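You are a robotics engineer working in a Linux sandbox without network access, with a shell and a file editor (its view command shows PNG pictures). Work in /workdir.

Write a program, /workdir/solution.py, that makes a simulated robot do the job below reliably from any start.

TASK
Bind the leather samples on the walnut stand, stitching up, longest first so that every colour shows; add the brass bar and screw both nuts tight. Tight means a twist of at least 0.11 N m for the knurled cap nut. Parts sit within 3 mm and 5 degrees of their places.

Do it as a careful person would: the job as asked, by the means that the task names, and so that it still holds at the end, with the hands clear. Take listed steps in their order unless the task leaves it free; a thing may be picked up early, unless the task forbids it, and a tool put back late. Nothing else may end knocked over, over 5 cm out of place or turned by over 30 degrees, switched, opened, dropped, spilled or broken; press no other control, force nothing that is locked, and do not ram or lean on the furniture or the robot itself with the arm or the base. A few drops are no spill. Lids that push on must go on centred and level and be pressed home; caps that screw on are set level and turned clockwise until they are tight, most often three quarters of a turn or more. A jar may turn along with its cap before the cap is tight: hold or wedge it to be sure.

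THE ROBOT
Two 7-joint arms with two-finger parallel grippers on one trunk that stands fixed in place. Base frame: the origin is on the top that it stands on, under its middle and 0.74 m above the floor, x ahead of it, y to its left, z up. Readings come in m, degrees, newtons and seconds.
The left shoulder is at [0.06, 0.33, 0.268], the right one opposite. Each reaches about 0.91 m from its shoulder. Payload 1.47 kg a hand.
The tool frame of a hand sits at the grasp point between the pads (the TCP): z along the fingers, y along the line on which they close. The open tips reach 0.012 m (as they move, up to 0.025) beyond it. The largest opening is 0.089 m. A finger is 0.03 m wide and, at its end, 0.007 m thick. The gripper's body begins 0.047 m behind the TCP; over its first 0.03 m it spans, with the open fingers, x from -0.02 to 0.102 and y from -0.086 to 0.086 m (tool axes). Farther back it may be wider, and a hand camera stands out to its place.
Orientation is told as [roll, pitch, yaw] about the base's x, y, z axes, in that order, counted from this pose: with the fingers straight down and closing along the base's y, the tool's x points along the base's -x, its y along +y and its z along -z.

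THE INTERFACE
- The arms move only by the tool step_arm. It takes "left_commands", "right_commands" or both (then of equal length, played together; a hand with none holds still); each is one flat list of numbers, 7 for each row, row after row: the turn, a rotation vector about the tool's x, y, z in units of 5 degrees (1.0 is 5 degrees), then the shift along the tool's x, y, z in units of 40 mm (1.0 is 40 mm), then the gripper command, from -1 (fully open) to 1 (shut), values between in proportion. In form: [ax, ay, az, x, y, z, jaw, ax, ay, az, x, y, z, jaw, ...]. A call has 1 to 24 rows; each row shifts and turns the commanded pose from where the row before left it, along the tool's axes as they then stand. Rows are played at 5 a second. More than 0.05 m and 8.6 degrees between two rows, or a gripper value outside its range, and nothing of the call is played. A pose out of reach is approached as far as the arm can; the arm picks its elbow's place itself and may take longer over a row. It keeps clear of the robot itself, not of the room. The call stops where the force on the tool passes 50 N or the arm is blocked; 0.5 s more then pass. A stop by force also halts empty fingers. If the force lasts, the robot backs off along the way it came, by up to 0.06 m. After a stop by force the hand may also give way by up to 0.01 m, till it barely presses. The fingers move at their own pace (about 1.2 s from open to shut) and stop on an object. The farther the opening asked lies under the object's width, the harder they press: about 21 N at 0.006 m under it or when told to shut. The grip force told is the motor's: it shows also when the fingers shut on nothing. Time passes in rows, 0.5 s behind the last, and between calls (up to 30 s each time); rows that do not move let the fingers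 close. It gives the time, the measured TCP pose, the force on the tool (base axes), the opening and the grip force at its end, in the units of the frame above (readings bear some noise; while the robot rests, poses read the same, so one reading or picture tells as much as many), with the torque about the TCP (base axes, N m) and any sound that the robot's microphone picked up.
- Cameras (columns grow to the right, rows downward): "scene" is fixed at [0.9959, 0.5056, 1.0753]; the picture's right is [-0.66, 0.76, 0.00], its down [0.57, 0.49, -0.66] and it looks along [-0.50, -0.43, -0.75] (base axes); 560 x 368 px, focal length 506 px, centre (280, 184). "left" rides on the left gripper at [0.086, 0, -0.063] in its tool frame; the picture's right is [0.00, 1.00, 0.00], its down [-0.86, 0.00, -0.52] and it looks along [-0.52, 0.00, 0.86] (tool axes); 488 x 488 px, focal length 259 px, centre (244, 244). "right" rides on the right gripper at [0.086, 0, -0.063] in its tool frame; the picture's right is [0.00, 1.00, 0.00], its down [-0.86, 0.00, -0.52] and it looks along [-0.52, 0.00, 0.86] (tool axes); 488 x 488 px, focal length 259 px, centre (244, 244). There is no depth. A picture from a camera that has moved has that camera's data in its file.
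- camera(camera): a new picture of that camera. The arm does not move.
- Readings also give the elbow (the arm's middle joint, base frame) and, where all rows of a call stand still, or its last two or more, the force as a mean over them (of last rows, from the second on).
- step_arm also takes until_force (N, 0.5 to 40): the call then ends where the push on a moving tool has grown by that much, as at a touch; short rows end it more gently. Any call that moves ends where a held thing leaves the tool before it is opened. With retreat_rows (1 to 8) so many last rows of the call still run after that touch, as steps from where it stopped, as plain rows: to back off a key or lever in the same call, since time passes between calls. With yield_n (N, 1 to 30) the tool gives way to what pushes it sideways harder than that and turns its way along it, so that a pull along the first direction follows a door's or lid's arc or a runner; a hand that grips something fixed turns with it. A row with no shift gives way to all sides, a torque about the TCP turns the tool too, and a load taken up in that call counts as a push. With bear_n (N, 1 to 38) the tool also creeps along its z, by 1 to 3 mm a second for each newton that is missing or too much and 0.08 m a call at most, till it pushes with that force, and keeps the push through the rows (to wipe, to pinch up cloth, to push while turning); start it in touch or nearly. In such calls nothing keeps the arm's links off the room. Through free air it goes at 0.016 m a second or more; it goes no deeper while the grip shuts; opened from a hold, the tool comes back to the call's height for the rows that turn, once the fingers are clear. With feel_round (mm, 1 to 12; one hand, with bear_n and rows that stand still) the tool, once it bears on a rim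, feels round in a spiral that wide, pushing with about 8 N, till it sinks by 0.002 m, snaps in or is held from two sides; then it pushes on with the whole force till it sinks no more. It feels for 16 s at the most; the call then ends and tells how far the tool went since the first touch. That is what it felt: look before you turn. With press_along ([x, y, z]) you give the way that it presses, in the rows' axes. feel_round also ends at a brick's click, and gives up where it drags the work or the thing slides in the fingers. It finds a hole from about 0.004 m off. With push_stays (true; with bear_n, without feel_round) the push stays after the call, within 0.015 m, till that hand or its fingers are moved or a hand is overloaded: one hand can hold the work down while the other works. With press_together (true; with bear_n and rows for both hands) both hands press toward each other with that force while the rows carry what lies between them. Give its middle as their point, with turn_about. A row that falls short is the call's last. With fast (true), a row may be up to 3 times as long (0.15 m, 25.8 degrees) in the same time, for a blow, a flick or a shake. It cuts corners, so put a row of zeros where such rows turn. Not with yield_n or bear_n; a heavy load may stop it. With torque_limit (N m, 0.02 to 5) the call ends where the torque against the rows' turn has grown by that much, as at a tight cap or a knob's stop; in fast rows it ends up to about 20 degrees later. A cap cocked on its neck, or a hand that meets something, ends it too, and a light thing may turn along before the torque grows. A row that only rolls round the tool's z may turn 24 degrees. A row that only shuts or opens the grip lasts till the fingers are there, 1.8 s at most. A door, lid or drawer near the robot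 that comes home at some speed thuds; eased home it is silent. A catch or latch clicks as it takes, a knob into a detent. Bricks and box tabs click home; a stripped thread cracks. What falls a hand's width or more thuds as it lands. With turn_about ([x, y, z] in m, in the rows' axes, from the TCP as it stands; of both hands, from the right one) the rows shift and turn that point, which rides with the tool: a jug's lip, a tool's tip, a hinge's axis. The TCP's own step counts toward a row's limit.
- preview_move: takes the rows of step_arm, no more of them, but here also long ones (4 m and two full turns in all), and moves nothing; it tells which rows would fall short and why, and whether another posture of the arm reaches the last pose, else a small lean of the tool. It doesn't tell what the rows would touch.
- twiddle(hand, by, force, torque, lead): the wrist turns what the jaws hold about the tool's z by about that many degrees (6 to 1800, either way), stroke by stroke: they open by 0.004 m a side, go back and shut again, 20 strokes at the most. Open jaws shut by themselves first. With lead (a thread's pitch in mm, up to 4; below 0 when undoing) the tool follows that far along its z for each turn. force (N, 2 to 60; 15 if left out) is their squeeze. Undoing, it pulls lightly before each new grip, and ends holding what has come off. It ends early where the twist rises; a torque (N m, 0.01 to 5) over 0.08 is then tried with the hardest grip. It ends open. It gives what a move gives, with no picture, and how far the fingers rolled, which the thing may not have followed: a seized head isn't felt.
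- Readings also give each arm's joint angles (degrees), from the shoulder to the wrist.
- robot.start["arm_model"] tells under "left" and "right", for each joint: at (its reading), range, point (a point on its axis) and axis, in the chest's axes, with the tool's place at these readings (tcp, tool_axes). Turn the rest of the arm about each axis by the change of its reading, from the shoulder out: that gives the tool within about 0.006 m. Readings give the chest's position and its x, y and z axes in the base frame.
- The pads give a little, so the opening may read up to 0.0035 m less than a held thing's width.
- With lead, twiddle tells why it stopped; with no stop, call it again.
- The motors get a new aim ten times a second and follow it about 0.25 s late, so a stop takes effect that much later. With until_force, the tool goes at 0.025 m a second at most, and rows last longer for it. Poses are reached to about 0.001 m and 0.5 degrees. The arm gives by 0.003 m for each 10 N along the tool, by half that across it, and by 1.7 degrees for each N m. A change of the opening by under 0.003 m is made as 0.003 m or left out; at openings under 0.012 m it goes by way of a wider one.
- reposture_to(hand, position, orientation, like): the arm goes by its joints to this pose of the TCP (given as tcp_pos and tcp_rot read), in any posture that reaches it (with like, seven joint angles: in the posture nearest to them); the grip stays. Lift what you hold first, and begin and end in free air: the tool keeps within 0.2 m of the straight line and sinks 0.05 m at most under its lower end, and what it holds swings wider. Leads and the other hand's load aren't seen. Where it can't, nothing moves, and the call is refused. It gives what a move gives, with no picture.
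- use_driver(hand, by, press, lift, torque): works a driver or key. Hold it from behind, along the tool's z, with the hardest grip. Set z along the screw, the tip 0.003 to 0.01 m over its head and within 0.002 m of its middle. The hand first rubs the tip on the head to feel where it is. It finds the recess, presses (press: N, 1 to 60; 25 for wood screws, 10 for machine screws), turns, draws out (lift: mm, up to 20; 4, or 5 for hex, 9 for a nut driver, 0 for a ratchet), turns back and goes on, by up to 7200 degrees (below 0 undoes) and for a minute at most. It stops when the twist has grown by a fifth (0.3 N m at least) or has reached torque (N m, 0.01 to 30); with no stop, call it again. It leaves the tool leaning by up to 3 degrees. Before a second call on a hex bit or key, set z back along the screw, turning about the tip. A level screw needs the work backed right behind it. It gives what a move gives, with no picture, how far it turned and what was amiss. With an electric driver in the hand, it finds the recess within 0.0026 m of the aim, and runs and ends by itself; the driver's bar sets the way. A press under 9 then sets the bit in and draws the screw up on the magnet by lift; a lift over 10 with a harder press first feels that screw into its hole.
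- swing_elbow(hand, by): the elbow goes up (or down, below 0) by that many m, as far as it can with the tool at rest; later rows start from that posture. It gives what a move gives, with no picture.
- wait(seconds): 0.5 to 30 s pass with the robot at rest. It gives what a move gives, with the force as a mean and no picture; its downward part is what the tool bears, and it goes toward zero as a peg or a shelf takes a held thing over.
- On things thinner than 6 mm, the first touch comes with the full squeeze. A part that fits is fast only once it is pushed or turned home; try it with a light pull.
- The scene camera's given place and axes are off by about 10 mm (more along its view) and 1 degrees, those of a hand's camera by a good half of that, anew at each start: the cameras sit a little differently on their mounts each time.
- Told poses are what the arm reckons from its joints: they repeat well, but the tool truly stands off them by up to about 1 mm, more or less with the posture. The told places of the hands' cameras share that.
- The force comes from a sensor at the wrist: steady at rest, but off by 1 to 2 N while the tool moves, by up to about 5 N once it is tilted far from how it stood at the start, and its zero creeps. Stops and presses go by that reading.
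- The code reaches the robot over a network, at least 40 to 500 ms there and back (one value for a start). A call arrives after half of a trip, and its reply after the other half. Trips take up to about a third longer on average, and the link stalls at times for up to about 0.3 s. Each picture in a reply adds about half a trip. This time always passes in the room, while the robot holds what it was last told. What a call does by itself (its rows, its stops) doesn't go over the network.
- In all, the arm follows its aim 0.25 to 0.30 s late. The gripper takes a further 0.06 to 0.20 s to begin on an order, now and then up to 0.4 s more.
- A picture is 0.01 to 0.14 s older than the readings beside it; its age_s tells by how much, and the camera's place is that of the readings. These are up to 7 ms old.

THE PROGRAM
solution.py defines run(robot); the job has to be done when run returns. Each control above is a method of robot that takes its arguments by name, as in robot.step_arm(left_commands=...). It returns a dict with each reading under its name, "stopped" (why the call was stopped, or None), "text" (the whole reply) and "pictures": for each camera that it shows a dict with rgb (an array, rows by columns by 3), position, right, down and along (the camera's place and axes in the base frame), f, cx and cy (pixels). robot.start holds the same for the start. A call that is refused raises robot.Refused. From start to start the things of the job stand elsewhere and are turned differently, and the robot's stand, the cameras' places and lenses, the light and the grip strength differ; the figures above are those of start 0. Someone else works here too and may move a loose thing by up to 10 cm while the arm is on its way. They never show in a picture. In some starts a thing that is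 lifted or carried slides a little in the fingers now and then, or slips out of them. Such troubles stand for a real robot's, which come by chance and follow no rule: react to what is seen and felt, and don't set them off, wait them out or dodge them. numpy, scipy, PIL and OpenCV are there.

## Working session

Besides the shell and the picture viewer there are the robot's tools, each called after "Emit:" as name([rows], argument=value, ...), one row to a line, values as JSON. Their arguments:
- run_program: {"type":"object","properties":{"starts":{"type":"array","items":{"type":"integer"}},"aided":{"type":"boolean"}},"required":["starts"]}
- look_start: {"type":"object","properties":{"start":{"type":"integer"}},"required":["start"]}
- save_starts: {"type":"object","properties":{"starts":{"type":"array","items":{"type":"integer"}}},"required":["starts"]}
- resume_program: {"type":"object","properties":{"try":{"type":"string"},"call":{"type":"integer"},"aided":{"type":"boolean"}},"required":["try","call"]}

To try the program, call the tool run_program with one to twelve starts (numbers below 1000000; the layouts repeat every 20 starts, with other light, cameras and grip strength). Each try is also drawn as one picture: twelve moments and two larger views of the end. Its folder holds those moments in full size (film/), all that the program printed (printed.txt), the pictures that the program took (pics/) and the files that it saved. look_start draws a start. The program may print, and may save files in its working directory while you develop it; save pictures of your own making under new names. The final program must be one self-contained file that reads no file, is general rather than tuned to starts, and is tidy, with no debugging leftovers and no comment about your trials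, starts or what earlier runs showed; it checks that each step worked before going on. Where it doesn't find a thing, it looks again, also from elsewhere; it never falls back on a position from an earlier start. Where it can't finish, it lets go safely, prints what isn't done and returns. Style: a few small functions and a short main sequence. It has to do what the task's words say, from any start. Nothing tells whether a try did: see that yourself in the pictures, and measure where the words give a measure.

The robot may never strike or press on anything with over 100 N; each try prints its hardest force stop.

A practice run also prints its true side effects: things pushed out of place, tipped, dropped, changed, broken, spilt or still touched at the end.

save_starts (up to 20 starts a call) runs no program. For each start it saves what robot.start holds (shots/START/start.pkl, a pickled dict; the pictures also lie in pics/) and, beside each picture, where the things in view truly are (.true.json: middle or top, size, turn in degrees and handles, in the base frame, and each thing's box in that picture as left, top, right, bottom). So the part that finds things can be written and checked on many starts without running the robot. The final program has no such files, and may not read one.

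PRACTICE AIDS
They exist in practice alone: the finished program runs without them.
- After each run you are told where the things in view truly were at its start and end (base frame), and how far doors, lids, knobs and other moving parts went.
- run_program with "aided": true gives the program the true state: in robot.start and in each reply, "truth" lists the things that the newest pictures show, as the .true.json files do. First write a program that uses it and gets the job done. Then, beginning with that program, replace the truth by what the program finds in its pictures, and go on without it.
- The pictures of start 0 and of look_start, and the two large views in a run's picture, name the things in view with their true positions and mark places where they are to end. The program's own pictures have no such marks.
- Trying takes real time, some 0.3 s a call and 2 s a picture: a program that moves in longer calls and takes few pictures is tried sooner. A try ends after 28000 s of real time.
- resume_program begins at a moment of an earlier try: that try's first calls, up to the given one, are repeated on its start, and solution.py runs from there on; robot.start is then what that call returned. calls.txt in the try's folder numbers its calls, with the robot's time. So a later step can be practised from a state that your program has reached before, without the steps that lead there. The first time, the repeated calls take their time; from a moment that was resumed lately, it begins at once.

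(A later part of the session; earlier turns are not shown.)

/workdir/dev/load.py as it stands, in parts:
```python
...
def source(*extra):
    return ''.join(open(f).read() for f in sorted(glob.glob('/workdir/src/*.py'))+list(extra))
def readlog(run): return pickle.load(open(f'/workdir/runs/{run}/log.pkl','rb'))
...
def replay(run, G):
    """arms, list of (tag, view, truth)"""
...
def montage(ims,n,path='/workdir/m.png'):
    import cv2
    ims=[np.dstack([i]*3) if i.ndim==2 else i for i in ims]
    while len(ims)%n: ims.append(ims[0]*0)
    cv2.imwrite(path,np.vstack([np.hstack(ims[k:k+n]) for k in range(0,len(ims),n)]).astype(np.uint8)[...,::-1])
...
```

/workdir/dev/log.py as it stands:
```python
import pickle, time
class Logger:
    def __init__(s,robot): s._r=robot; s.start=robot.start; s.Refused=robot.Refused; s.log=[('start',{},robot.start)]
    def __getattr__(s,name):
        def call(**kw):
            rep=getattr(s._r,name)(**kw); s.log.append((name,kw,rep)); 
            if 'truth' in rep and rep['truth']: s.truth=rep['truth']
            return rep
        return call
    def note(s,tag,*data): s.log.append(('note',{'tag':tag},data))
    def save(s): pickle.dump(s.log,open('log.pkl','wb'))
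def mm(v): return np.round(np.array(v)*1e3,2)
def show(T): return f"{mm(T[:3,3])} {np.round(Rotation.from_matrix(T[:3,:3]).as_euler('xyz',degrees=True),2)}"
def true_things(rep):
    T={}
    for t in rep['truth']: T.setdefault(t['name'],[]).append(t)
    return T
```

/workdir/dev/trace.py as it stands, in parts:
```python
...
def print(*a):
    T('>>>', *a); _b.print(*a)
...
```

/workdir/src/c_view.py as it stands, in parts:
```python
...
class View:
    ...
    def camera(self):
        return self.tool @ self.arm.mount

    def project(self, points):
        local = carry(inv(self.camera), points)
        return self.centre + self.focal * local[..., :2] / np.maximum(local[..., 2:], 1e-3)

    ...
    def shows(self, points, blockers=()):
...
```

View /workdir/runs/018_start4/film.png

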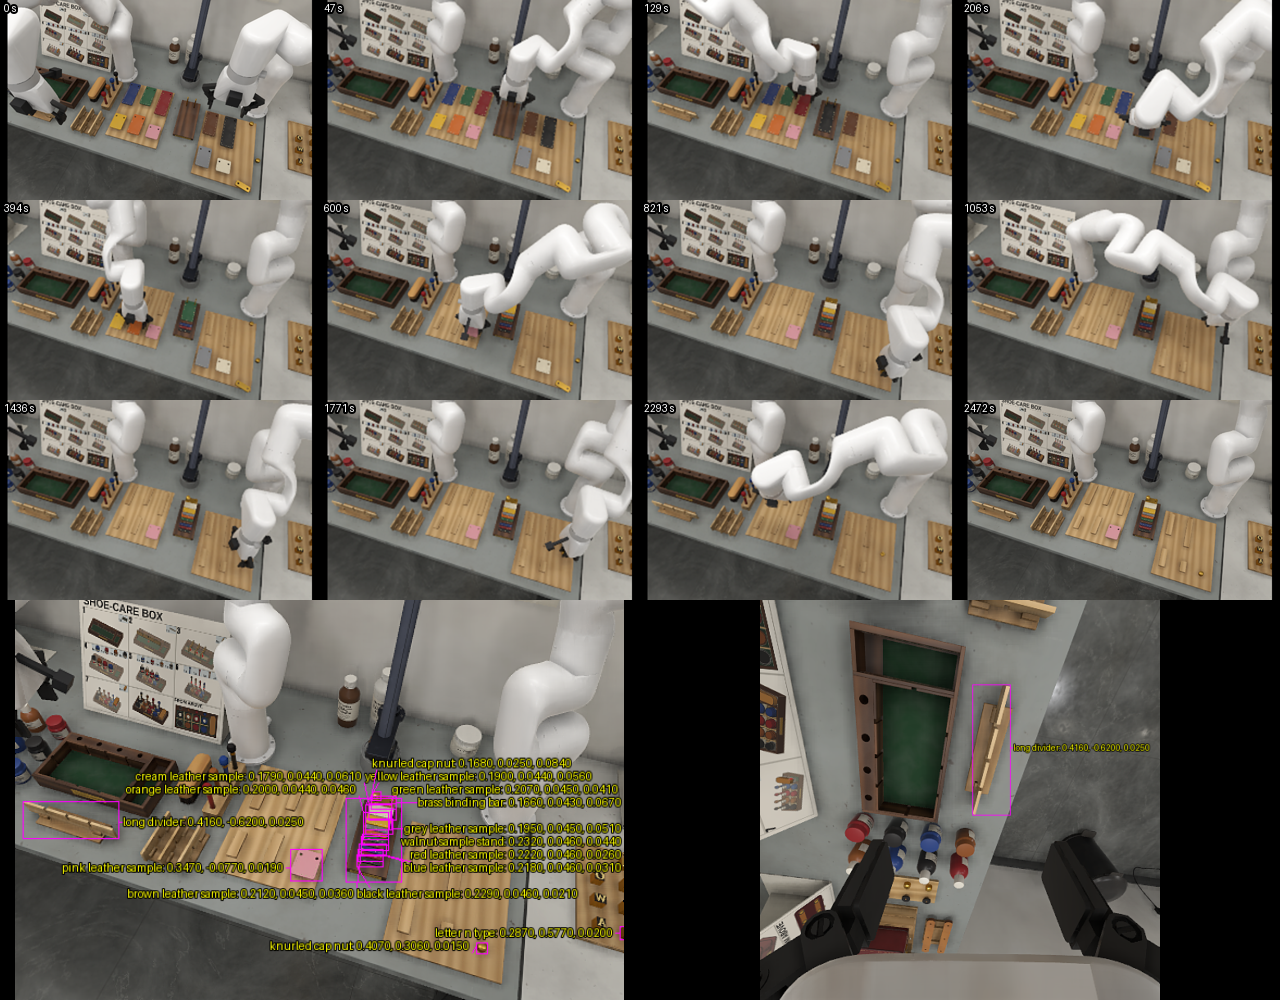

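```bash
cd /workdir; sed -i 's/^def show(T).*/def show(T):\n    R=T[:3,:3]; e=np.degrees([np.arctan2(R[2,1],R[2,2]),-np.arcsin(np.clip(R[2,0],-1,1)),np.arctan2(R[1,0],R[0,0])])\n    return "[%.1f %.1f %.1f | %.1f %.1f %.1f]"%(*T[:3,3]*1e3,*e)/' dev/log.py; sed -n 150,520p runs/018_start4/trace.txt | grep -v -E "picture|sample [0-9]+ @.*$^|spot box" | grep -n -E "Trouble|stitching|stopped|choose|bind|fasten|hover" | cut -c1-230 | sed -E 's/ +/ /g' | head -120
```

```text
3:[ 303.4 #226 cpu 24] hover -> [211.49 45.48 52.92] [-179.67 -2.03 -177.75]
4:[ 311.9 #232 cpu 24] stopped right stopped in row 4 (right hand): the force on the to [212.1 45.7 56.2] [-179.7 -1.8 -177.7] goal [211.49 45.48 49.92] [-179.67 -2.03 -177.75]
5:[ 312.9 #234 cpu 24] choose 2 -> right 0.00 [206.64 45.56 124.86] [ 180. -0. -177.2]
6:[ 316.5 #238 cpu 24] stitching -> [0.054 0.112 0.103]
8:[ 316.5 #238 cpu 24] bind . sample 5 @[ 131.5 -163.9 19.49] [ 0. -0. 1.4]
11:[ 320.7 #241 cpu 24] choose 84 -> left 0.00 [ 171.49 -162.92 35.12] [-180. -0. 1.4] [206.64 45.56 58.8 ] [-180. 0. 2.8]
13:[ 334.6 #247 cpu 24] stitching -> [0.205 0.139 0.158]
18:[ 345.2 #255 cpu 24] hover -> [205.85 44.53 57.19] [-179.74 0.18 2.46]
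19:[ 349.6 #259 cpu 24] stopped left stopped in row 4 (left hand): the force on the too [205.2 44.4 105.1] [-1.796e+02 1.000e-01 2.700e+00] goal [205.85 44.53 100.29] [-179.74 0.18 2.46]
22:[ 353.5 #264 cpu 25] hover -> [205.58 44.58 57.16] [-1.7961e+02 5.0000e-02 2.4800e+00]
23:[ 357.9 #268 cpu 25] stopped left stopped in row 4 (left hand): the force on the too [205.4 44. 105.8] [-1.796e+02 -1.000e-01 2.200e+00] goal [205.58 44.58 100.26] [-1.7961e+02 5.0000e-02 2.4800e+00]
26:[ 361.9 #273 cpu 25] hover -> [205.91 44.52 56.99] [-1.7937e+02 1.4000e-01 2.4500e+00]
27:[ 369.7 #279 cpu 25] stopped left stopped in row 3 (left hand): the force on the too [204.9 44.4 60.6] [-179.3 0.3 2.6] goal [204.81 44.52 53.99] [-1.7937e+02 1.4000e-01 2.4500e+00]
28:[ 370.9 #281 cpu 25] choose 2 -> left 0.00 [206.68 44.8 124.42] [-180. 0. 2.75]
29:[ 374.4 #285 cpu 25] stitching -> [0.17 0.12 0.106]
31:[ 374.4 #285 cpu 25] bind . sample 6 @[ 301.67 -159.67 20.24] [-0. -0. 1.52]
34:[ 380.4 #288 cpu 25] choose 88 -> right 0.00 [ 336.16 -158.76 35.88] [-180. 0. -178.48] [201.19 44.54 63.36] [ 180. -0. -177.25]
36:[ 391.1 #294 cpu 25] stitching -> [0.081 0.065 0.047]
41:[ 402.1 #302 cpu 25] hover -> [200.22 44.93 64.04] [ 1.7995e+02 1.0000e-02 -1.7755e+02]
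42:[ 409.9 #308 cpu 25] stopped right stopped in row 4 (right hand): the force on the to [199.7 44.5 65.4] [ 1.799e+02 1.000e-01 -1.775e+02] goal [200.22 44.93 61.04] [ 1.7995e+02 1.0000e-02 -1.7755e+02]
43:[ 411.2 #310 cpu 25] choose 2 -> right 0.00 [206.72 45.36 124.69] [ 180. -0. -177.31]
44:[ 414.4 #314 cpu 25] stitching -> [0.049 0.084 0.055]
46:[ 414.4 #314 cpu 25] bind . sample 7 @[359.58 153.48 20.89] [ 0. -0. 0.43]
48:[ 414.4 #315 cpu 26] choose 90 -> right 0.00 [388.58 153.7 36.53] [ 180. 0. -179.57] [195.73 44.84 68.62] [ 180. -0. -177.31]
50:[ 420.1 #320 cpu 26] stitching -> [0.051 0.059 0.037]
55:[ 429.4 #328 cpu 26] hover -> [195.57 44.82 68.81] [-1.7956e+02 -1.5000e-01 -1.7743e+02]
56:[ 436.9 #334 cpu 26] stopped right stopped in row 4 (right hand): the force on the to [195. 44.9 71.2] [-1.799e+02 1.000e-01 -1.774e+02] goal [195.57 44.82 65.81] [-1.7956e+02 -1.5000e-01 -1.7743e+02]
57:[ 438.1 #336 cpu 26] choose 2 -> right 0.00 [206.94 45.29 124.6 ] [ 180. -0. -177.31]
58:[ 441.4 #340 cpu 26] stitching -> [0.027 0.049 0.052]
60:[ 441.4 #340 cpu 26] bind . sample 8 @[ 323.42 -241.93 18.97] [ 0. -0. 1.48]
62:[ 441.4 #340 cpu 26] choose 0 -> right NONE
63:[ 441.4 #340 cpu 27] choose 0 -> right NONE
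64:[ 441.4 #340 cpu 27] >>> Trouble: sample 8 is out of reach.
77:[ 480.8 #372 cpu 27] bind . sample 8 @[ 323.64 -242.11 19.07] [ 0. -0. 1.89]
79:[ 480.8 #373 cpu 28] choose 81 -> left 0.00 [ 347.13 -241.34 34.7 ] [ 180. 0. -178.11] [191.06 44.73 73.54] [ 180. -0. -177.3]
81:[ 488.2 #378 cpu 28] stitching -> [0.028 0.017 0.011]
86:[ 499.4 #386 cpu 28] hover -> [189.88 44.42 74.36] [-1.7953e+02 -6.0000e-02 -1.7738e+02]
87:[ 507.2 #392 cpu 28] stopped left stopped in row 5 (left hand): the force on the too [189.9 44.4 75.6] [-179.5 0. -177.3] goal [189.88 44.42 71.36] [-1.7953e+02 -6.0000e-02 -1.7738e+02]
88:[ 508.2 #394 cpu 28] choose 2 -> left 0.00 [206.68 45.03 124.78] [ 180. -0. -177.24]
89:[ 511.5 #398 cpu 28] stitching -> [0.027 0.026 0.028]
91:[ 511.5 #398 cpu 28] bind . sample 9 @[329.44 -76.7 20.46] [-0. -0. 1.14]
93:[ 511.5 #399 cpu 28] choose 83 -> left 0.00 [347.43 -76.34 36.09] [180. -0. 1.14] [184.7 43.97 78.71] [-180. 0. 2.76]
95:[ 521.4 #405 cpu 29] stitching -> [0.033 0.023 0.019]
100:[ 531.3 #413 cpu 29] hover -> [185.66 43.59 78.28] [-179.67 -0.2 2.72]
101:[ 535.6 #417 cpu 29] stopped left stopped in row 3 (left hand): the force on the too [186.2 43.1 107.5] [-1.796e+02 -1.000e-01 2.900e+00] goal [185.66 43.59 101.38] [-179.67 -0.2 2.72]
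104:[ 539.8 #422 cpu 29] hover -> [186.94 43.61 78.13] [-1.7972e+02 -7.0000e-02 2.6800e+00]
105:[ 544.2 #426 cpu 29] stopped left stopped in row 3 (left hand): the force on the too [187.5 43.2 107.4] [-179.7 -0.3 2.6] goal [186.94 43.61 101.23] [-1.7972e+02 -7.0000e-02 2.6800e+00]
108:[ 548.4 #431 cpu 29] hover -> [187.63 43.75 77.93] [-1.7952e+02 -1.3000e-01 2.6700e+00]
109:[ 552.7 #435 cpu 29] stopped left stopped in row 4 (left hand): the force on the too [186.6 44. 107. ] [-1.796e+02 1.000e-01 2.700e+00] goal [186.53 43.75 101.03] [-1.7952e+02 -1.3000e-01 2.6700e+00]
112:[ 556.9 #440 cpu 29] hover -> [187.8 43.5 77.9] [-1.7944e+02 -1.6000e-01 2.6200e+00]
113:[ 561.0 #444 cpu 29] stopped left stopped in row 3 (left hand): the force on the too [188.8 42.9 107.4] [-179.4 -0.4 2.7] goal [188.9 43.5 101. ] [-1.7944e+02 -1.6000e-01 2.6200e+00]
116:[ 565.4 #449 cpu 29] hover -> [186.78 43.49 78.06] [-179.33 -0.25 2.57]
117:[ 569.7 #453 cpu 29] stopped left stopped in row 4 (left hand): the force on the too [186.5 41.8 107.3] [-179.4 0. 2.5] goal [186.23 42.54 101.16] [-179.33 -0.25 2.57]
120:[ 573.9 #458 cpu 29] hover -> [186.56 43.56 78.06] [-179.41 -0.52 2.5 ]
121:[ 578.2 #462 cpu 29] stopped left stopped in row 3 (left hand): the force on the too [185.9 44.2 107.3] [-179.3 -0.5 2.5] goal [186.01 44.51 101.16] [-179.41 -0.52 2.5 ]
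124:[ 582.4 #467 cpu 29] hover -> [186.73 43.35 77.76] [-179.23 -0.25 2.59]
125:[ 586.7 #471 cpu 29] stopped left stopped in row 3 (left hand): the force on the too [187.6 42.4 107.4] [-179.3 -0.3 2.6] goal [187.28 42.4 100.86] [-179.23 -0.25 2.59]
128:[ 591.0 #476 cpu 29] hover -> [187.57 43.48 77.87] [-179.21 -0.34 2.52]
129:[ 595.4 #480 cpu 29] stopped left stopped in row 3 (left hand): the force on the too [188.1 44.1 107.3] [-179.3 -0.3 2.6] goal [188.12 44.43 100.97] [-179.21 -0.34 2.52]
130:[ 595.4 #480 cpu 29] >>> Trouble: sample 9 does not go over the posts.
133:[ 596.5 #482 cpu 30] choose 129 -> left 0.01 [346.89 -76.6 36.28] [-179.21 -0.34 0.94]
134:[ 603.8 #486 cpu 30] stopped left stopped in row 9 (left hand): the force on the too [346.6 -77.2 35.9] [-179.1 -0.2 1. ] goal [346.89 -76.6 30.28] [-179.21 -0.34 0.94]
142:[ 642.1 #515 cpu 32] bind . sample 9 @[329.66 -76.62 20.48] [-0. -0. 0.99]
143:[ 642.1 #516 cpu 32] choose 2 -> left 0.00 [207.56 45.48 124.29] [-180. 0. 2.67]
144:[ 653.4 #522 cpu 32] stitching -> [0.011 0.025 0.034]
146:[ 653.4 #522 cpu 32] bind . sample 10 @[388.8 235.11 22.45] [ 0. -0. 0.59]
148:[ 653.4 #523 cpu 32] choose 87 -> left 0.00 [401.3 235.24 38.09] [ 180. 0. -179.41] [180.09 44.2 83.23] [ 180. -0. -177.33]
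150:[ 663.8 #529 cpu 33] stitching -> [0.045 0.034 0.027]
155:[ 675.5 #537 cpu 33] hover -> [179.24 43.96 83.63] [-1.7986e+02 4.0000e-02 -1.7702e+02]
156:[ 679.9 #541 cpu 33] stopped left stopped in row 4 (left hand): the force on the too [179.4 43.3 107. ] [-180. 0. -176.8] goal [179.24 43.96 101.73] [-1.7986e+02 4.0000e-02 -1.7702e+02]
159:[ 684.4 #546 cpu 33] hover -> [178.62 44.07 83.66] [-1.7983e+02 1.3000e-01 -1.7697e+02]
160:[ 692.9 #554 cpu 33] choose 2 -> left 0.00 [206.49 45.26 124.67] [ 180. -0. -177.21]
161:[ 696.7 #558 cpu 33] stitching -> [0.008 0.03 0.034]
162:[ 696.7 #559 cpu 33] choose 2 -> left 0.00 [206.49 45.26 114.67] [ 180. -0. -177.21]
163:[ 700.6 #564 cpu 33] stitching -> [0.011 0.049 0.04 ]
165:[ 700.6 #564 cpu 33] bind . the bar
167:[ 700.6 #565 cpu 33] choose 278 -> left 1.32 [465.55 340.5 62.35] [-180. 0. -120.]
168:[ 710.6 #572 cpu 33] choose 149 -> left 1.32 [430.23 331.04 62.35] [180. 0. -30.]
172:[ 716.1 #577 cpu 34] choose 24 -> left 0.00 [453.08 317.86 31.15] [-180. -0. -14.66] [166.54 43.31 91.6 ] [ 180. -0. -177.21]
178:[ 734.0 #590 cpu 34] hover -> [166.82 43.54 92.48] [-179.92 -0.57 -177.17]
179:[ 742.4 #598 cpu 34] choose 2 -> left 0.00 [206.8 45.42 124.74] [ 180. -0. -177.18]
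181:[ 746.0 #602 cpu 34] fasten . the first nut
183:[ 746.0 #603 cpu 35] choose 218 -> left 1.32 [328.36 402.69 38.06] [-180. 0. -90.]
184:[ 757.2 #610 cpu 35] choose 120 -> left 1.32 [328.36 333.46 38.06] [180. 0. 90.]
188:[ 766.8 #616 cpu 35] choose 0 -> left NONE
189:[ 766.8 #617 cpu 37] choose 176 -> left 1.04 [327.88 364.51 29.49] [180. -30. 90.]
194:[ 779.3 #626 cpu 39] choose 1020 -> left 0.50 [407.57 303.16 37.6 ] [179.8 -30.2 90.79]
195:[ 787.4 #630 cpu 39] stopped left stopped in row 7 (left hand): the force on the too [407.7 304. 38. ] [179.8 -30.2 90.6] goal [407.57 303.16 31.6 ] [179.8 -30.2 90.79]
197:[ 788.6 #632 cpu 40] choose 231 -> left 1.32 [407.61 270.98 47.06] [180. 0. 90.]
198:[ 794.8 #638 cpu 40] choose 123 -> left 1.32 [372.99 305.59 47.06] [180. 0. -0.]
202:[ 801.1 #644 cpu 41] choose 40 -> left 0.00 [407.71 307.32 38.2 ] [180. 0. 30.] [407.71 307.32 38.2 ] [180. 0. 120.] [167.74 25.47 105.74] [ 180. -0. -177.18]
208:[ 832.6 #662 cpu 42] hover -> [168.36 25.3 105.59] [-1.7990e+02 1.0000e-01 -1.7727e+02]
209:[ 837.3 #666 cpu 42] stopped left stopped in row 6 (left hand): the force on the too [168.5 28.1 117.1] [-179.7 0. -177.2] goal [168.2 28.8 107.68] [-1.7990e+02 1.0000e-01 -1.7727e+02]
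210:[ 842.7 #671 cpu 42] stopped left stopped in row 6 (left hand): the force on the too [167.8 25.1 112.8] [ 179.7 0.4 -177.3] goal [168.36 25.3 104.1 ] [-1.7990e+02 1.0000e-01 -1.7727e+02]
216:[1009.4 #678 cpu 42] fasten . the second nut
218:[1009.4 #679 cpu 43] choose 88 -> left 2.13 [253.12 336.31 48.92] [-180. -40. -120.]
219:[1019.9 #686 cpu 43] choose 24 -> left 2.20 [233.77 367.01 65.24] [180. -20. 150.]
223:[1031.3 #691 cpu 43] choose 0 -> left NONE
225:[1041.0 #695 cpu 45] choose 125 -> right 1.03 [169.63 326.28 35.01] [180. 15. 15.]
230:[1061.0 #706 cpu 48] choose 906 -> right 0.25 [333.89 303.21 36.5 ] [179.8 15.1 -14.61]
231:[1069.4 #710 cpu 48] stopped right stopped in row 8 (right hand): the force on the to [335.4 303.6 36.9] [179.6 15.1 -14.7] goal [333.89 303.21 30.5 ] [179.8 15.1 -14.61]
233:[1070.6 #712 cpu 48] choose 216 -> right 1.32 [293. 304.77 47.06] [180. 0. -0.]
234:[1075.8 #718 cpu 49] choose 108 -> right 1.32 [327.61 270.15 47.06] [180. 0. 90.]
238:[1082.3 #723 cpu 49] choose 0 -> right NONE
239:[1082.3 #724 cpu 50] choose 312 -> right 12.44 [329.58 314.03 32.55] [180. 0. 90.]
244:[1093.4 #733 cpu 53] choose 920 -> right 13.00 [400.32 305.45 37.58] [-179.8 -60. 0.42]
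245:[1103.5 #737 cpu 53] stopped right stopped in row 9 (right hand): the force on the to [400.1 305.7 36.5] [179.9 -60. 0.9] goal [400.32 305.45 31.58] [-179.8 -60. 0.42]
247:[1104.7 #739 cpu 54] choose 231 -> right 1.32 [372.99 305.59 47.06] [180. 0. -0.]
248:[1110.8 #745 cpu 54] choose 122 -> right 1.32 [407.61 270.98 47.06] [180. 0. 90.]
252:[1117.1 #750 cpu 54] choose 0 -> right NONE
253:[1117.1 #751 cpu 55] choose 73 -> right 2.87 [404.75 304.32 38.58] [180. 30. 180.]
258:[1129.7 #760 cpu 57] choose 817 -> right 4.75 [332.76 301.91 35.92] [-179.9 -15.2 150.56]
259:[1138.6 #764 cpu 57] stopped right stopped in row 9 (right hand): the force on the to [333.3 302. 36.5] [-179.8 -15.3 150.7] goal [332.76 301.91 29.92] [-179.9 -15.2 150.56]
261:[1139.8 #766 cpu 58] choose 216 -> right 1.32 [357.59 287.46 47.06] [180. 0. 150.]
262:[1144.5 #772 cpu 58] choose 120 -> right 1.32 [310.31 274.79 47.06] [180. 0. 60.]
266:[1150.0 #776 cpu 58] choose 0 -> right NONE
267:[1150.0 #777 cpu 60] choose 312 -> right 12.53 [334.1 311.85 32.22] [180. 0. 60.]
272:[1160.6 #786 cpu 62] choose 1108 -> right 13.00 [404.17 305.64 40.33] [179.8 -60.1 0.57]
273:[1171.0 #790 cpu 62] stopped right stopped in row 10 (right hand): the force on the t [404.3 306.1 35.8] [179.4 -60.1 0.8] goal [404.17 305.64 34.33] [179.8 -60.1 0.57]
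275:[1172.2 #792 cpu 63] choose 231 -> right 1.32 [372.99 305.59 47.06] [180. 0. -0.]
```

```bash
cd /workdir; ls -la --time-style=full-iso runs/018_start4/ | head; cat > /tmp/r1.py <<'E'
import sys; sys.path.insert(0,'/workdir')
from dev.load import *
exec(source('/workdir/dev/log.py'))
log=readlog('018_start4')
arms,V=replay('018_start4',globals())
print(len(V))
n=0
calls=[i for i,x in enumerate(log) if x[0]!='note']
for k,(tag,v,tr) in enumerate(V):
    c=calls.index(v.index)
    if c in (405,413,422,431,255,264,273,537,546,386):
        print(k+1,c,v.arm.side,show(v.tool))
        for t in tr:
            if any(w in t['name'] for w in ('stand','pink' if 400<c<500 else 'green' if c<300 else 'cream' if c>500 else 'yellow')): print('   ',{a:b for a,b in t.items() if a not in('box',)})
E
python /tmp/r1.py | cut -c1-260
```

```text
total 166504
drwxr-xr-x  4 agent agent      4096 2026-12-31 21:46:25.066482842 +0000 .
drwxr-xr-x 31 agent agent      4096 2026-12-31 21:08:34.674387081 +0000 ..
-rw-r--r--  1 agent agent     37104 1970-01-01 00:00:00.000000000 +0000 calls.txt
drwxr-xr-x  2 agent agent      4096 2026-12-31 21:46:24.946482837 +0000 film
-rw-r--r--  1 agent agent   1578054 1970-01-01 00:00:00.000000000 +0000 film.png
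-rw-r--r--  1 agent agent 168667606 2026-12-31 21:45:44.466481130 +0000 log.pkl
drwxr-xr-x  2 agent agent     20480 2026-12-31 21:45:39.417181059 +0000 pics
-rw-r--r--  1 agent agent       899 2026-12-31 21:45:39.862480936 +0000 printed.txt
-rw-r--r--  1 agent agent     66547 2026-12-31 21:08:34.682625526 +0000 solution.py
223
36 255 left [174.7 43.3 119.4 | 179.8 0.0 2.7]
    {'name': 'walnut sample stand', 'centre': [0.232, 0.046, 0.044], 'size': [0.09, 0.19, 0.087], 'yaw': 93.0, 'tilt': 0, 'foot_top_z': [0.0, 0.087]}
    {'name': 'green leather sample', 'centre': [0.177, 0.043, 0.103], 'size': [0.054, 0.108, 0.005], 'yaw': 93.0, 'tilt': 0, 'foot_top_z': [0.101, 0.106]}
37 264 left [176.4 43.7 120.0 | -179.9 0.5 2.2]
    {'name': 'walnut sample stand', 'centre': [0.232, 0.046, 0.044], 'size': [0.09, 0.19, 0.087], 'yaw': 93.0, 'tilt': 0, 'foot_top_z': [0.0, 0.087]}
    {'name': 'green leather sample', 'centre': [0.179, 0.044, 0.104], 'size': [0.054, 0.108, 0.005], 'yaw': 92.0, 'tilt': 0, 'foot_top_z': [0.101, 0.107]}
38 273 left [175.7 44.0 118.7 | -179.9 0.4 2.6]
    {'name': 'walnut sample stand', 'centre': [0.232, 0.046, 0.044], 'size': [0.09, 0.19, 0.087], 'yaw': 93.0, 'tilt': 0, 'foot_top_z': [0.0, 0.087]}
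    {'name': 'green leather sample', 'centre': [0.178, 0.044, 0.103], 'size': [0.054, 0.108, 0.005], 'yaw': 93.0, 'tilt': 0, 'foot_top_z': [0.1, 0.106]}
53 386 left [221.3 46.3 121.3 | -179.8 -0.0 -177.7]
    {'name': 'walnut sample stand', 'centre': [0.232, 0.046, 0.044], 'size': [0.09, 0.19, 0.087], 'yaw': 93.0, 'tilt': 0, 'foot_top_z': [0.0, 0.087]}
    {'name': 'yellow leather sample', 'centre': [0.221, 0.046, 0.103], 'size': [0.054, 0.075, 0.005], 'yaw': 92.0, 'tilt': 0, 'foot_top_z': [0.101, 0.106]}
55 405 left [347.0 -76.4 65.8 | 179.8 0.1 1.0]
    {'name': 'walnut sample stand', 'centre': [0.232, 0.046, 0.044], 'size': [0.09, 0.19, 0.087], 'yaw': 93.0, 'tilt': 0, 'foot_top_z': [0.0, 0.087]}
    {'name': 'pink leather sample', 'centre': [0.347, -0.077, 0.019], 'size': [0.054, 0.064, 0.005], 'yaw': 91.0, 'tilt': 0, 'foot_top_z': [0.016, 0.021]}
56 413 left [154.2 42.8 120.7 | 179.6 0.3 2.5]
    {'name': 'walnut sample stand', 'centre': [0.232, 0.046, 0.044], 'size': [0.09, 0.19, 0.087], 'yaw': 93.0, 'tilt': 0, 'foot_top_z': [0.0, 0.087]}
    {'name': 'pink leather sample', 'centre': [0.155, 0.043, 0.103], 'size': [0.054, 0.064, 0.005], 'yaw': 92.0, 'tilt': 0, 'foot_top_z': [0.1, 0.106]}
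57 422 left [154.8 43.0 120.5 | -179.7 -0.2 2.5]
    {'name': 'walnut sample stand', 'centre': [0.232, 0.046, 0.044], 'size': [0.09, 0.19, 0.087], 'yaw': 93.0, 'tilt': 0, 'foot_top_z': [0.0, 0.087]}
    {'name': 'pink leather sample', 'centre': [0.156, 0.043, 0.103], 'size': [0.054, 0.064, 0.005], 'yaw': 92.0, 'tilt': 0, 'foot_top_z': [0.1, 0.106]}
58 431 left [156.7 43.1 120.3 | -180.0 0.1 2.6]
    {'name': 'walnut sample stand', 'centre': [0.232, 0.046, 0.044], 'size': [0.09, 0.19, 0.087], 'yaw': 93.0, 'tilt': 0, 'foot_top_z': [0.0, 0.087]}
    {'name': 'pink leather sample', 'centre': [0.157, 0.043, 0.103], 'size': [0.054, 0.064, 0.005], 'yaw': 93.0, 'tilt': 0, 'foot_top_z': [0.1, 0.105]}
72 537 left [209.2 45.7 120.2 | -179.9 0.1 -177.4]
    {'name': 'walnut sample stand', 'centre': [0.232, 0.046, 0.044], 'size': [0.09, 0.19, 0.087], 'yaw': 93.0, 'tilt': 0, 'foot_top_z': [0.0, 0.087]}
    {'name': 'cream leather sample', 'centre': [0.21, 0.046, 0.102], 'size': [0.054, 0.053, 0.005], 'yaw': 93.0, 'tilt': 0, 'foot_top_z': [0.099, 0.105]}
73 546 left [208.8 46.1 120.7 | -179.7 0.1 -177.3]
    {'name': 'walnut sample stand', 'centre': [0.232, 0.046, 0.044], 'size': [0.09, 0.19, 0.087], 'yaw': 93.0, 'tilt': 0, 'foot_top_z': [0.0, 0.087]}
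    {'name': 'cream leather sample', 'centre': [0.209, 0.046, 0.103], 'size': [0.054, 0.053, 0.005], 'yaw': 93.0, 'tilt': 0, 'foot_top_z': [0.1, 0.105]}
```

```bash
cd /workdir; for d in runs/01[2-8]*; do echo $d $(stat -c %y $d/solution.py | cut -c12-19) $(stat -c %y $d/printed.txt | cut -c12-19) calls $(wc -l < $d/calls.txt) pics $(ls $d/pics | grep -c png) $(tail -1 $d/calls.txt | cut -c1-40); done; ls runs/018_start4/pics | head -5; sed -n 410,425p runs/018_start4/calls.txt
```

```text
runs/012_start2 19:06:00 19:26:15 calls 459 pics 11 459 816.5 s camera
runs/013_start2 19:27:11 19:48:09 calls 577 pics 11 577 934.8 s camera
runs/014_start2 19:48:53 20:05:41 calls 613 pics 11 613 1113.7 s camera
runs/015_start14 20:10:08 20:11:39 calls 101 pics 23 101 180.9 s step_arm
runs/015_start9 20:10:08 20:11:17 calls 81 pics 23 81 143.9 s step_arm
runs/016_start0 20:14:07 20:15:00 calls 64 pics 19 64 102.8 s reposture_to
runs/016_start14 20:14:07 20:15:09 calls 76 pics 19 76 103.0 s reposture_to
runs/016_start8 20:14:07 20:14:57 calls 65 pics 18 65 95.1 s reposture_to
runs/016_start9 20:14:07 20:15:03 calls 71 pics 21 71 101.5 s reposture_to
runs/017_start20 20:24:45 20:26:11 calls 86 pics 24 86 149.0 s preview_move
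runs/017_start28 20:24:45 20:25:57 calls 74 pics 21 74 125.8 s preview_move
runs/017_start34 20:24:45 20:26:17 calls 86 pics 21 86 145.0 s preview_move
runs/017_start39 20:24:45 20:26:21 calls 89 pics 23 89 170.1 s preview_move
runs/018_start4 21:08:34 21:45:39 calls 1723 pics 226 1723 2472.0 s reposture_to
000_left.json
000_left.png
000_right.json
000_right.png
000_scene.json
410 529.4 s step_arm
411 530.2 s step_arm
412 531.3 s wait
413 531.4 s camera
414 532.3 s step_arm
415 533.5 s wait
416 534.3 s step_arm
417 535.6 s step_arm
418 536.6 s step_arm
419 537.8 s step_arm
420 538.7 s step_arm
421 539.8 s wait
422 539.9 s camera
423 541.0 s step_arm
424 542.1 s wait
425 542.9 s step_arm
```

```bash
cd /workdir; cat > /tmp/r2.py <<'E'
import sys; sys.path.insert(0,'/workdir')
from dev.load import *
exec(source('/workdir/dev/log.py'))
log=readlog('018_start4')
arms,V=replay('018_start4',globals())
ims=[V[k-1][1].rgb for k in (56,53,36,72)]
montage([cv2.resize(i[60:460,44:444],None,fx=1.6,fy=1.6,interpolation=cv2.INTER_CUBIC) for i in ims],2)
E
python /tmp/r2.py; grep -A6 -E "picture (36|56|57|58|72|73) " runs/018_start4/trace.txt | grep -E "refit|picture" | cut -c1-150
```

```text
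[ 345.2 #255 cpu   24]     picture 36 left [174.7  43.3 119.4] [1.7983e+02 3.0000e-02 2.6600e+00]
[ 345.2 #255 cpu   24]   refit -> ([135.63  41.3  104.98] [-0.44 -0.14  2.95], 0.747)
[ 345.2 #255 cpu   24]   refit -> ([166.73  42.78  -0.42] [0.   0.   2.75], 0.808)
[ 353.5 #264 cpu   24]     picture 37 left [176.4  43.7 120. ] [-179.86    0.52    2.16]
[ 353.5 #264 cpu   24]   refit -> ([137.43  42.16 106.06] [-0.25  0.47  2.42], 0.722)
[ 531.3 #413 cpu   29]     picture 56 left [154.2  42.8 120.7] [179.65   0.26   2.46]
[ 531.3 #413 cpu   29]   refit -> ([136.46  41.97 105.36] [-0.69  0.46  2.54], 0.702)
[ 531.3 #413 cpu   29]   refit -> ([168.04  42.86  -0.49] [0.  0.  2.8], 0.765)
[ 539.8 #422 cpu   29]     picture 57 left [154.8  43.  120.5] [-179.72   -0.19    2.46]
[ 539.8 #422 cpu   29]   refit -> ([137.17  42.32 105.  ] [-0.   -0.12  2.57], 0.702)
[ 539.8 #422 cpu   29]   refit -> ([169.28  42.87  -0.63] [0.   0.   2.79], 0.810)
[ 548.4 #431 cpu   29]     picture 58 left [156.7  43.1 120.3] [-1.7998e+02  1.4000e-01  2.5900e+00]
[ 548.4 #431 cpu   29]   refit -> ([138.98  42.3  104.94] [-0.46  0.27  2.71], 0.737)
[ 548.4 #431 cpu   29]   refit -> ([169.97  43.05  -0.81] [0.   0.   2.79], 0.812)
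[ 556.9 #440 cpu   29]     picture 59 left [157.2  42.6 120.1] [-179.55   -0.35    2.68]
[ 556.9 #440 cpu   29]   refit -> ([139.82  42.   104.8 ] [-0.11 -0.19  2.81], 0.610)
[ 675.5 #537 cpu   33]     picture 72 left [209.2  45.7 120.2] [-1.7992e+02  1.0000e-01 -1.7741e+02]
[ 675.5 #537 cpu   33]   refit -> ([197.15  45.07 104.44] [ 0.06 -0.05  2.44], 0.830)
[ 675.5 #537 cpu   33]   refit -> ([167.18  43.23  -0.42] [0.   0.   2.83], 0.767)
[ 684.4 #546 cpu   33]     picture 73 left [208.8  46.1 120.7] [-1.7975e+02  1.2000e-01 -1.7733e+02]
[ 684.4 #546 cpu   33]   refit -> ([196.71  45.39 105.01] [-0.08  0.01  2.43], 0.830)
[ 684.4 #546 cpu   33]   refit -> ([166.54  43.31  -0.33] [0.   0.   2.79], 0.686)
[ 696.7 #558 cpu   33]     picture 74 left [206.4  45.4 125.4] [-1.7984e+02  9.0000e-02 -1.7746e+02]
```

View /workdir/m.png

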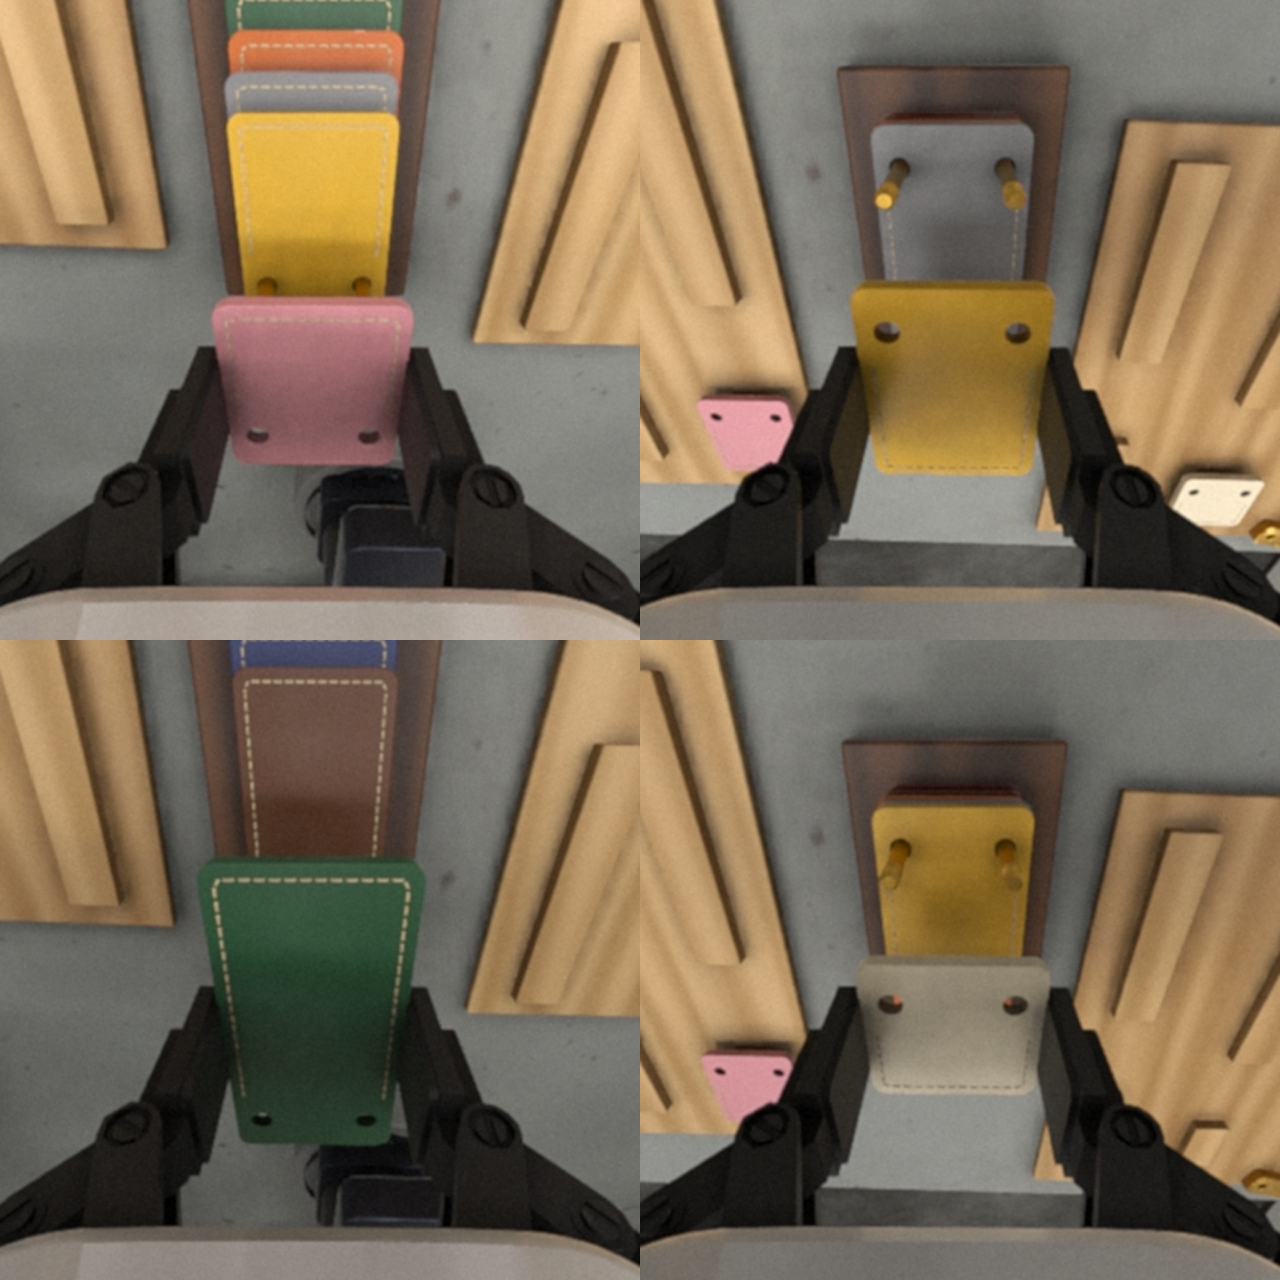

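```bash
cd /workdir; grep -n "second nut" runs/018_start4/trace.txt | head -3 | cut -c1-80; awk '/fasten . the first nut/{f=1} f' runs/018_start4/trace.txt | grep -E "fit_nut|use|pick_up|put_down" | head -48 | sed -E 's/ +/ /g; s/cpu [0-9]+//' | cut -c1-200
```

```text
429:[1009.4 #678 cpu   42] fasten . the second nut
437:[1031.3 #691 cpu   43]   locate -> None the second nut @[164.59 324.93   8.5
444:[1061.0 #705 cpu   46]   pick_up -> True the second nut
[ 766.8 #616 ] fit_nut -> ([327.88 366.82 1.05] [0. 0. 0.], 0.381)
[ 774.3 #622 ] fit_nut -> ([327.92 366.48 1.31] [0. 0. 0.], 0.403)
[ 774.3 #622 ] fit_nut -> ([328. 365.63 0.5 ] [0. 0. 0.], 0.442)
[ 779.3 #625 ] pick_up -> True the first nut
[ 779.3 #625 ] put_down .
[ 801.1 #643 ] fit_nut -> ([407.71 307.32 9.06] [0. 0. 0.], 0.351)
[ 806.3 #648 ] fit_nut -> ([407.71 307.32 9.09] [0. 0. 0.], 0.370)
[ 806.3 #648 ] fit_nut -> ([407.34 307.09 8.5 ] [0. 0. 0.], 0.406)
[ 819.9 #656 ] pick_up -> True the first nut
[ 890.5 #672 ] use twiddle {'by': 720, 'lead': 1.0, 'torque': 0.125} -> [167.6 25.5 109.7] [-179.5 0.7 -178.1] 26.4
[ 939.7 #674 ] use twiddle {'by': 720, 'lead': 1.0, 'torque': 0.125} -> [167.2 25.6 107.3] [-179.1 0.3 -178.6] 26.4
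[ 995.6 #676 ] use twiddle {'by': 720, 'lead': 1.0, 'torque': 0.125} -> the twist at the wrist rose to the torque asked for [167.3 25.6 105.3] [-179.5 -0.2 -105.8] 26.4
[1009.4 #678 ] use twiddle {'by': 45, 'torque': 0.17} -> the twist at the wrist rose to the torque asked for [167.2 25.2 105.9] [-179.6 0. -131.6] 27.2
[1031.3 #691 ] fit_nut -> ([164.59 324.93 9.56] [0. 0. 0.], 0.390)
[1056.1 #702 ] fit_nut -> ([164.57 325.01 9.39] [0. 0. 0.], 0.438)
[1056.1 #702 ] fit_nut -> ([163.78 324.66 8.5 ] [0. 0. 0.], 0.533)
[1061.0 #705 ] pick_up -> True the second nut
[1061.0 #705 ] put_down .
[1082.3 #723 ] fit_nut -> ([329.58 305.03 19.35] [180. 0. 180.], 0.384)
[1088.5 #729 ] fit_nut -> ([329.66 305.06 19.34] [180. 0. 180.], 0.406)
[1088.5 #729 ] fit_nut -> ([329.81 305.3 19.35] [180. 0. 180.], 0.459)
[1093.4 #732 ] pick_up -> True the second nut
[1093.4 #732 ] put_down .
[1117.1 #750 ] fit_nut -> ([414.05 304.32 16.59] [-180. 90. 0.], 0.373)
[1124.7 #756 ] fit_nut -> ([414.08 304.18 16.22] [-180. 90. 0.], 0.412)
[1124.7 #756 ] fit_nut -> ([413.57 303.91 16.59] [-180. 90. 0.], 0.494)
[1129.7 #759 ] pick_up -> True the second nut
[1129.7 #759 ] put_down .
[1150.0 #776 ] fit_nut -> ([329.6 304.06 19.02] [180. 0. 180.], 0.402)
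[1155.8 #782 ] fit_nut -> ([329.59 304. 19.46] [180. 0. 180.], 0.406)
[1155.8 #782 ] fit_nut -> ([329.4 303.52 19.02] [180. 0. 180.], 0.427)
[1160.6 #785 ] pick_up -> True the second nut
[1160.6 #785 ] put_down .
[1185.0 #803 ] fit_nut -> ([419.18 309.12 17.34] [-180. 90. 0.], 0.348)
[1192.5 #809 ] fit_nut -> ([419.09 308.82 16.74] [-180. 90. 0.], 0.405)
[1192.5 #809 ] fit_nut -> ([418.19 308.66 17.34] [-180. 90. 0.], 0.474)
[1197.3 #812 ] pick_up -> True the second nut
[1197.3 #812 ] put_down .
[1222.8 #830 ] fit_nut -> ([409.03 306.09 8.75] [0. 0. 0.], 0.405)
[1236.7 #838 ] fit_nut -> ([409.01 306.12 18.9 ] [180. 0. 180.], 0.416)
[1236.7 #838 ] fit_nut -> ([406.85 304.76 22.5 ] [180. 0. 180.], 0.442)
[1236.7 #838 ] pick_up -> False the second nut @[406.85 304.76 22.5 ] [180. 0. 180.]
[1292.6 #881 ] fit_nut -> ([408.91 306.12 8.79] [0. 0. 0.], 0.383)
[1298.8 #886 ] fit_nut -> ([408.96 306.12 8.82] [0. 0. 0.], 0.400)
[1298.8 #886 ] fit_nut -> ([409.36 305.81 8.5 ] [0. 0. 0.], 0.446)
[1304.2 #889 ] pick_up -> True the second nut
[1304.2 #889 ] put_down .
[1328.4 #907 ] fit_nut -> ([327.7 304.89 8.83] [0. 0. 0.], 0.356)
```

```bash
cd /workdir; cat > /tmp/r3.py <<'E'
import sys,pickle; sys.path.insert(0,'/workdir')
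from dev.load import *
exec(source('/workdir/dev/log.py'))
log=readlog('018_start4')
arms,V=replay('018_start4',globals())
ims=[]
for k,(tag,v,tr) in enumerate(V):
    if k<76: continue
    for t in tr:
        if 'nut' in t['name'] and t['centre'][2]<0.03:
            p=np.array(t['centre']); d=np.linalg.norm(v.camera[:3,3]-p)
            if d<0.135 and v.shows(p[None])[0]:
                u=v.project(p); c=cv2.getRectSubPix(v.rgb,(64,64),tuple(map(float,u))); c=cv2.resize(c,None,fx=2.5,fy=2.5,interpolation=cv2.INTER_CUBIC)
                cv2.putText(c,f"{k+1} t{t['tilt']} z{t['centre'][2]*1e3:.0f}",(2,12),0,0.45,(0,0,255),1); ims.append(c)
print(len(ims)); montage(ims[:48],8)
E
python /tmp/r3.py
```

```text
75
```

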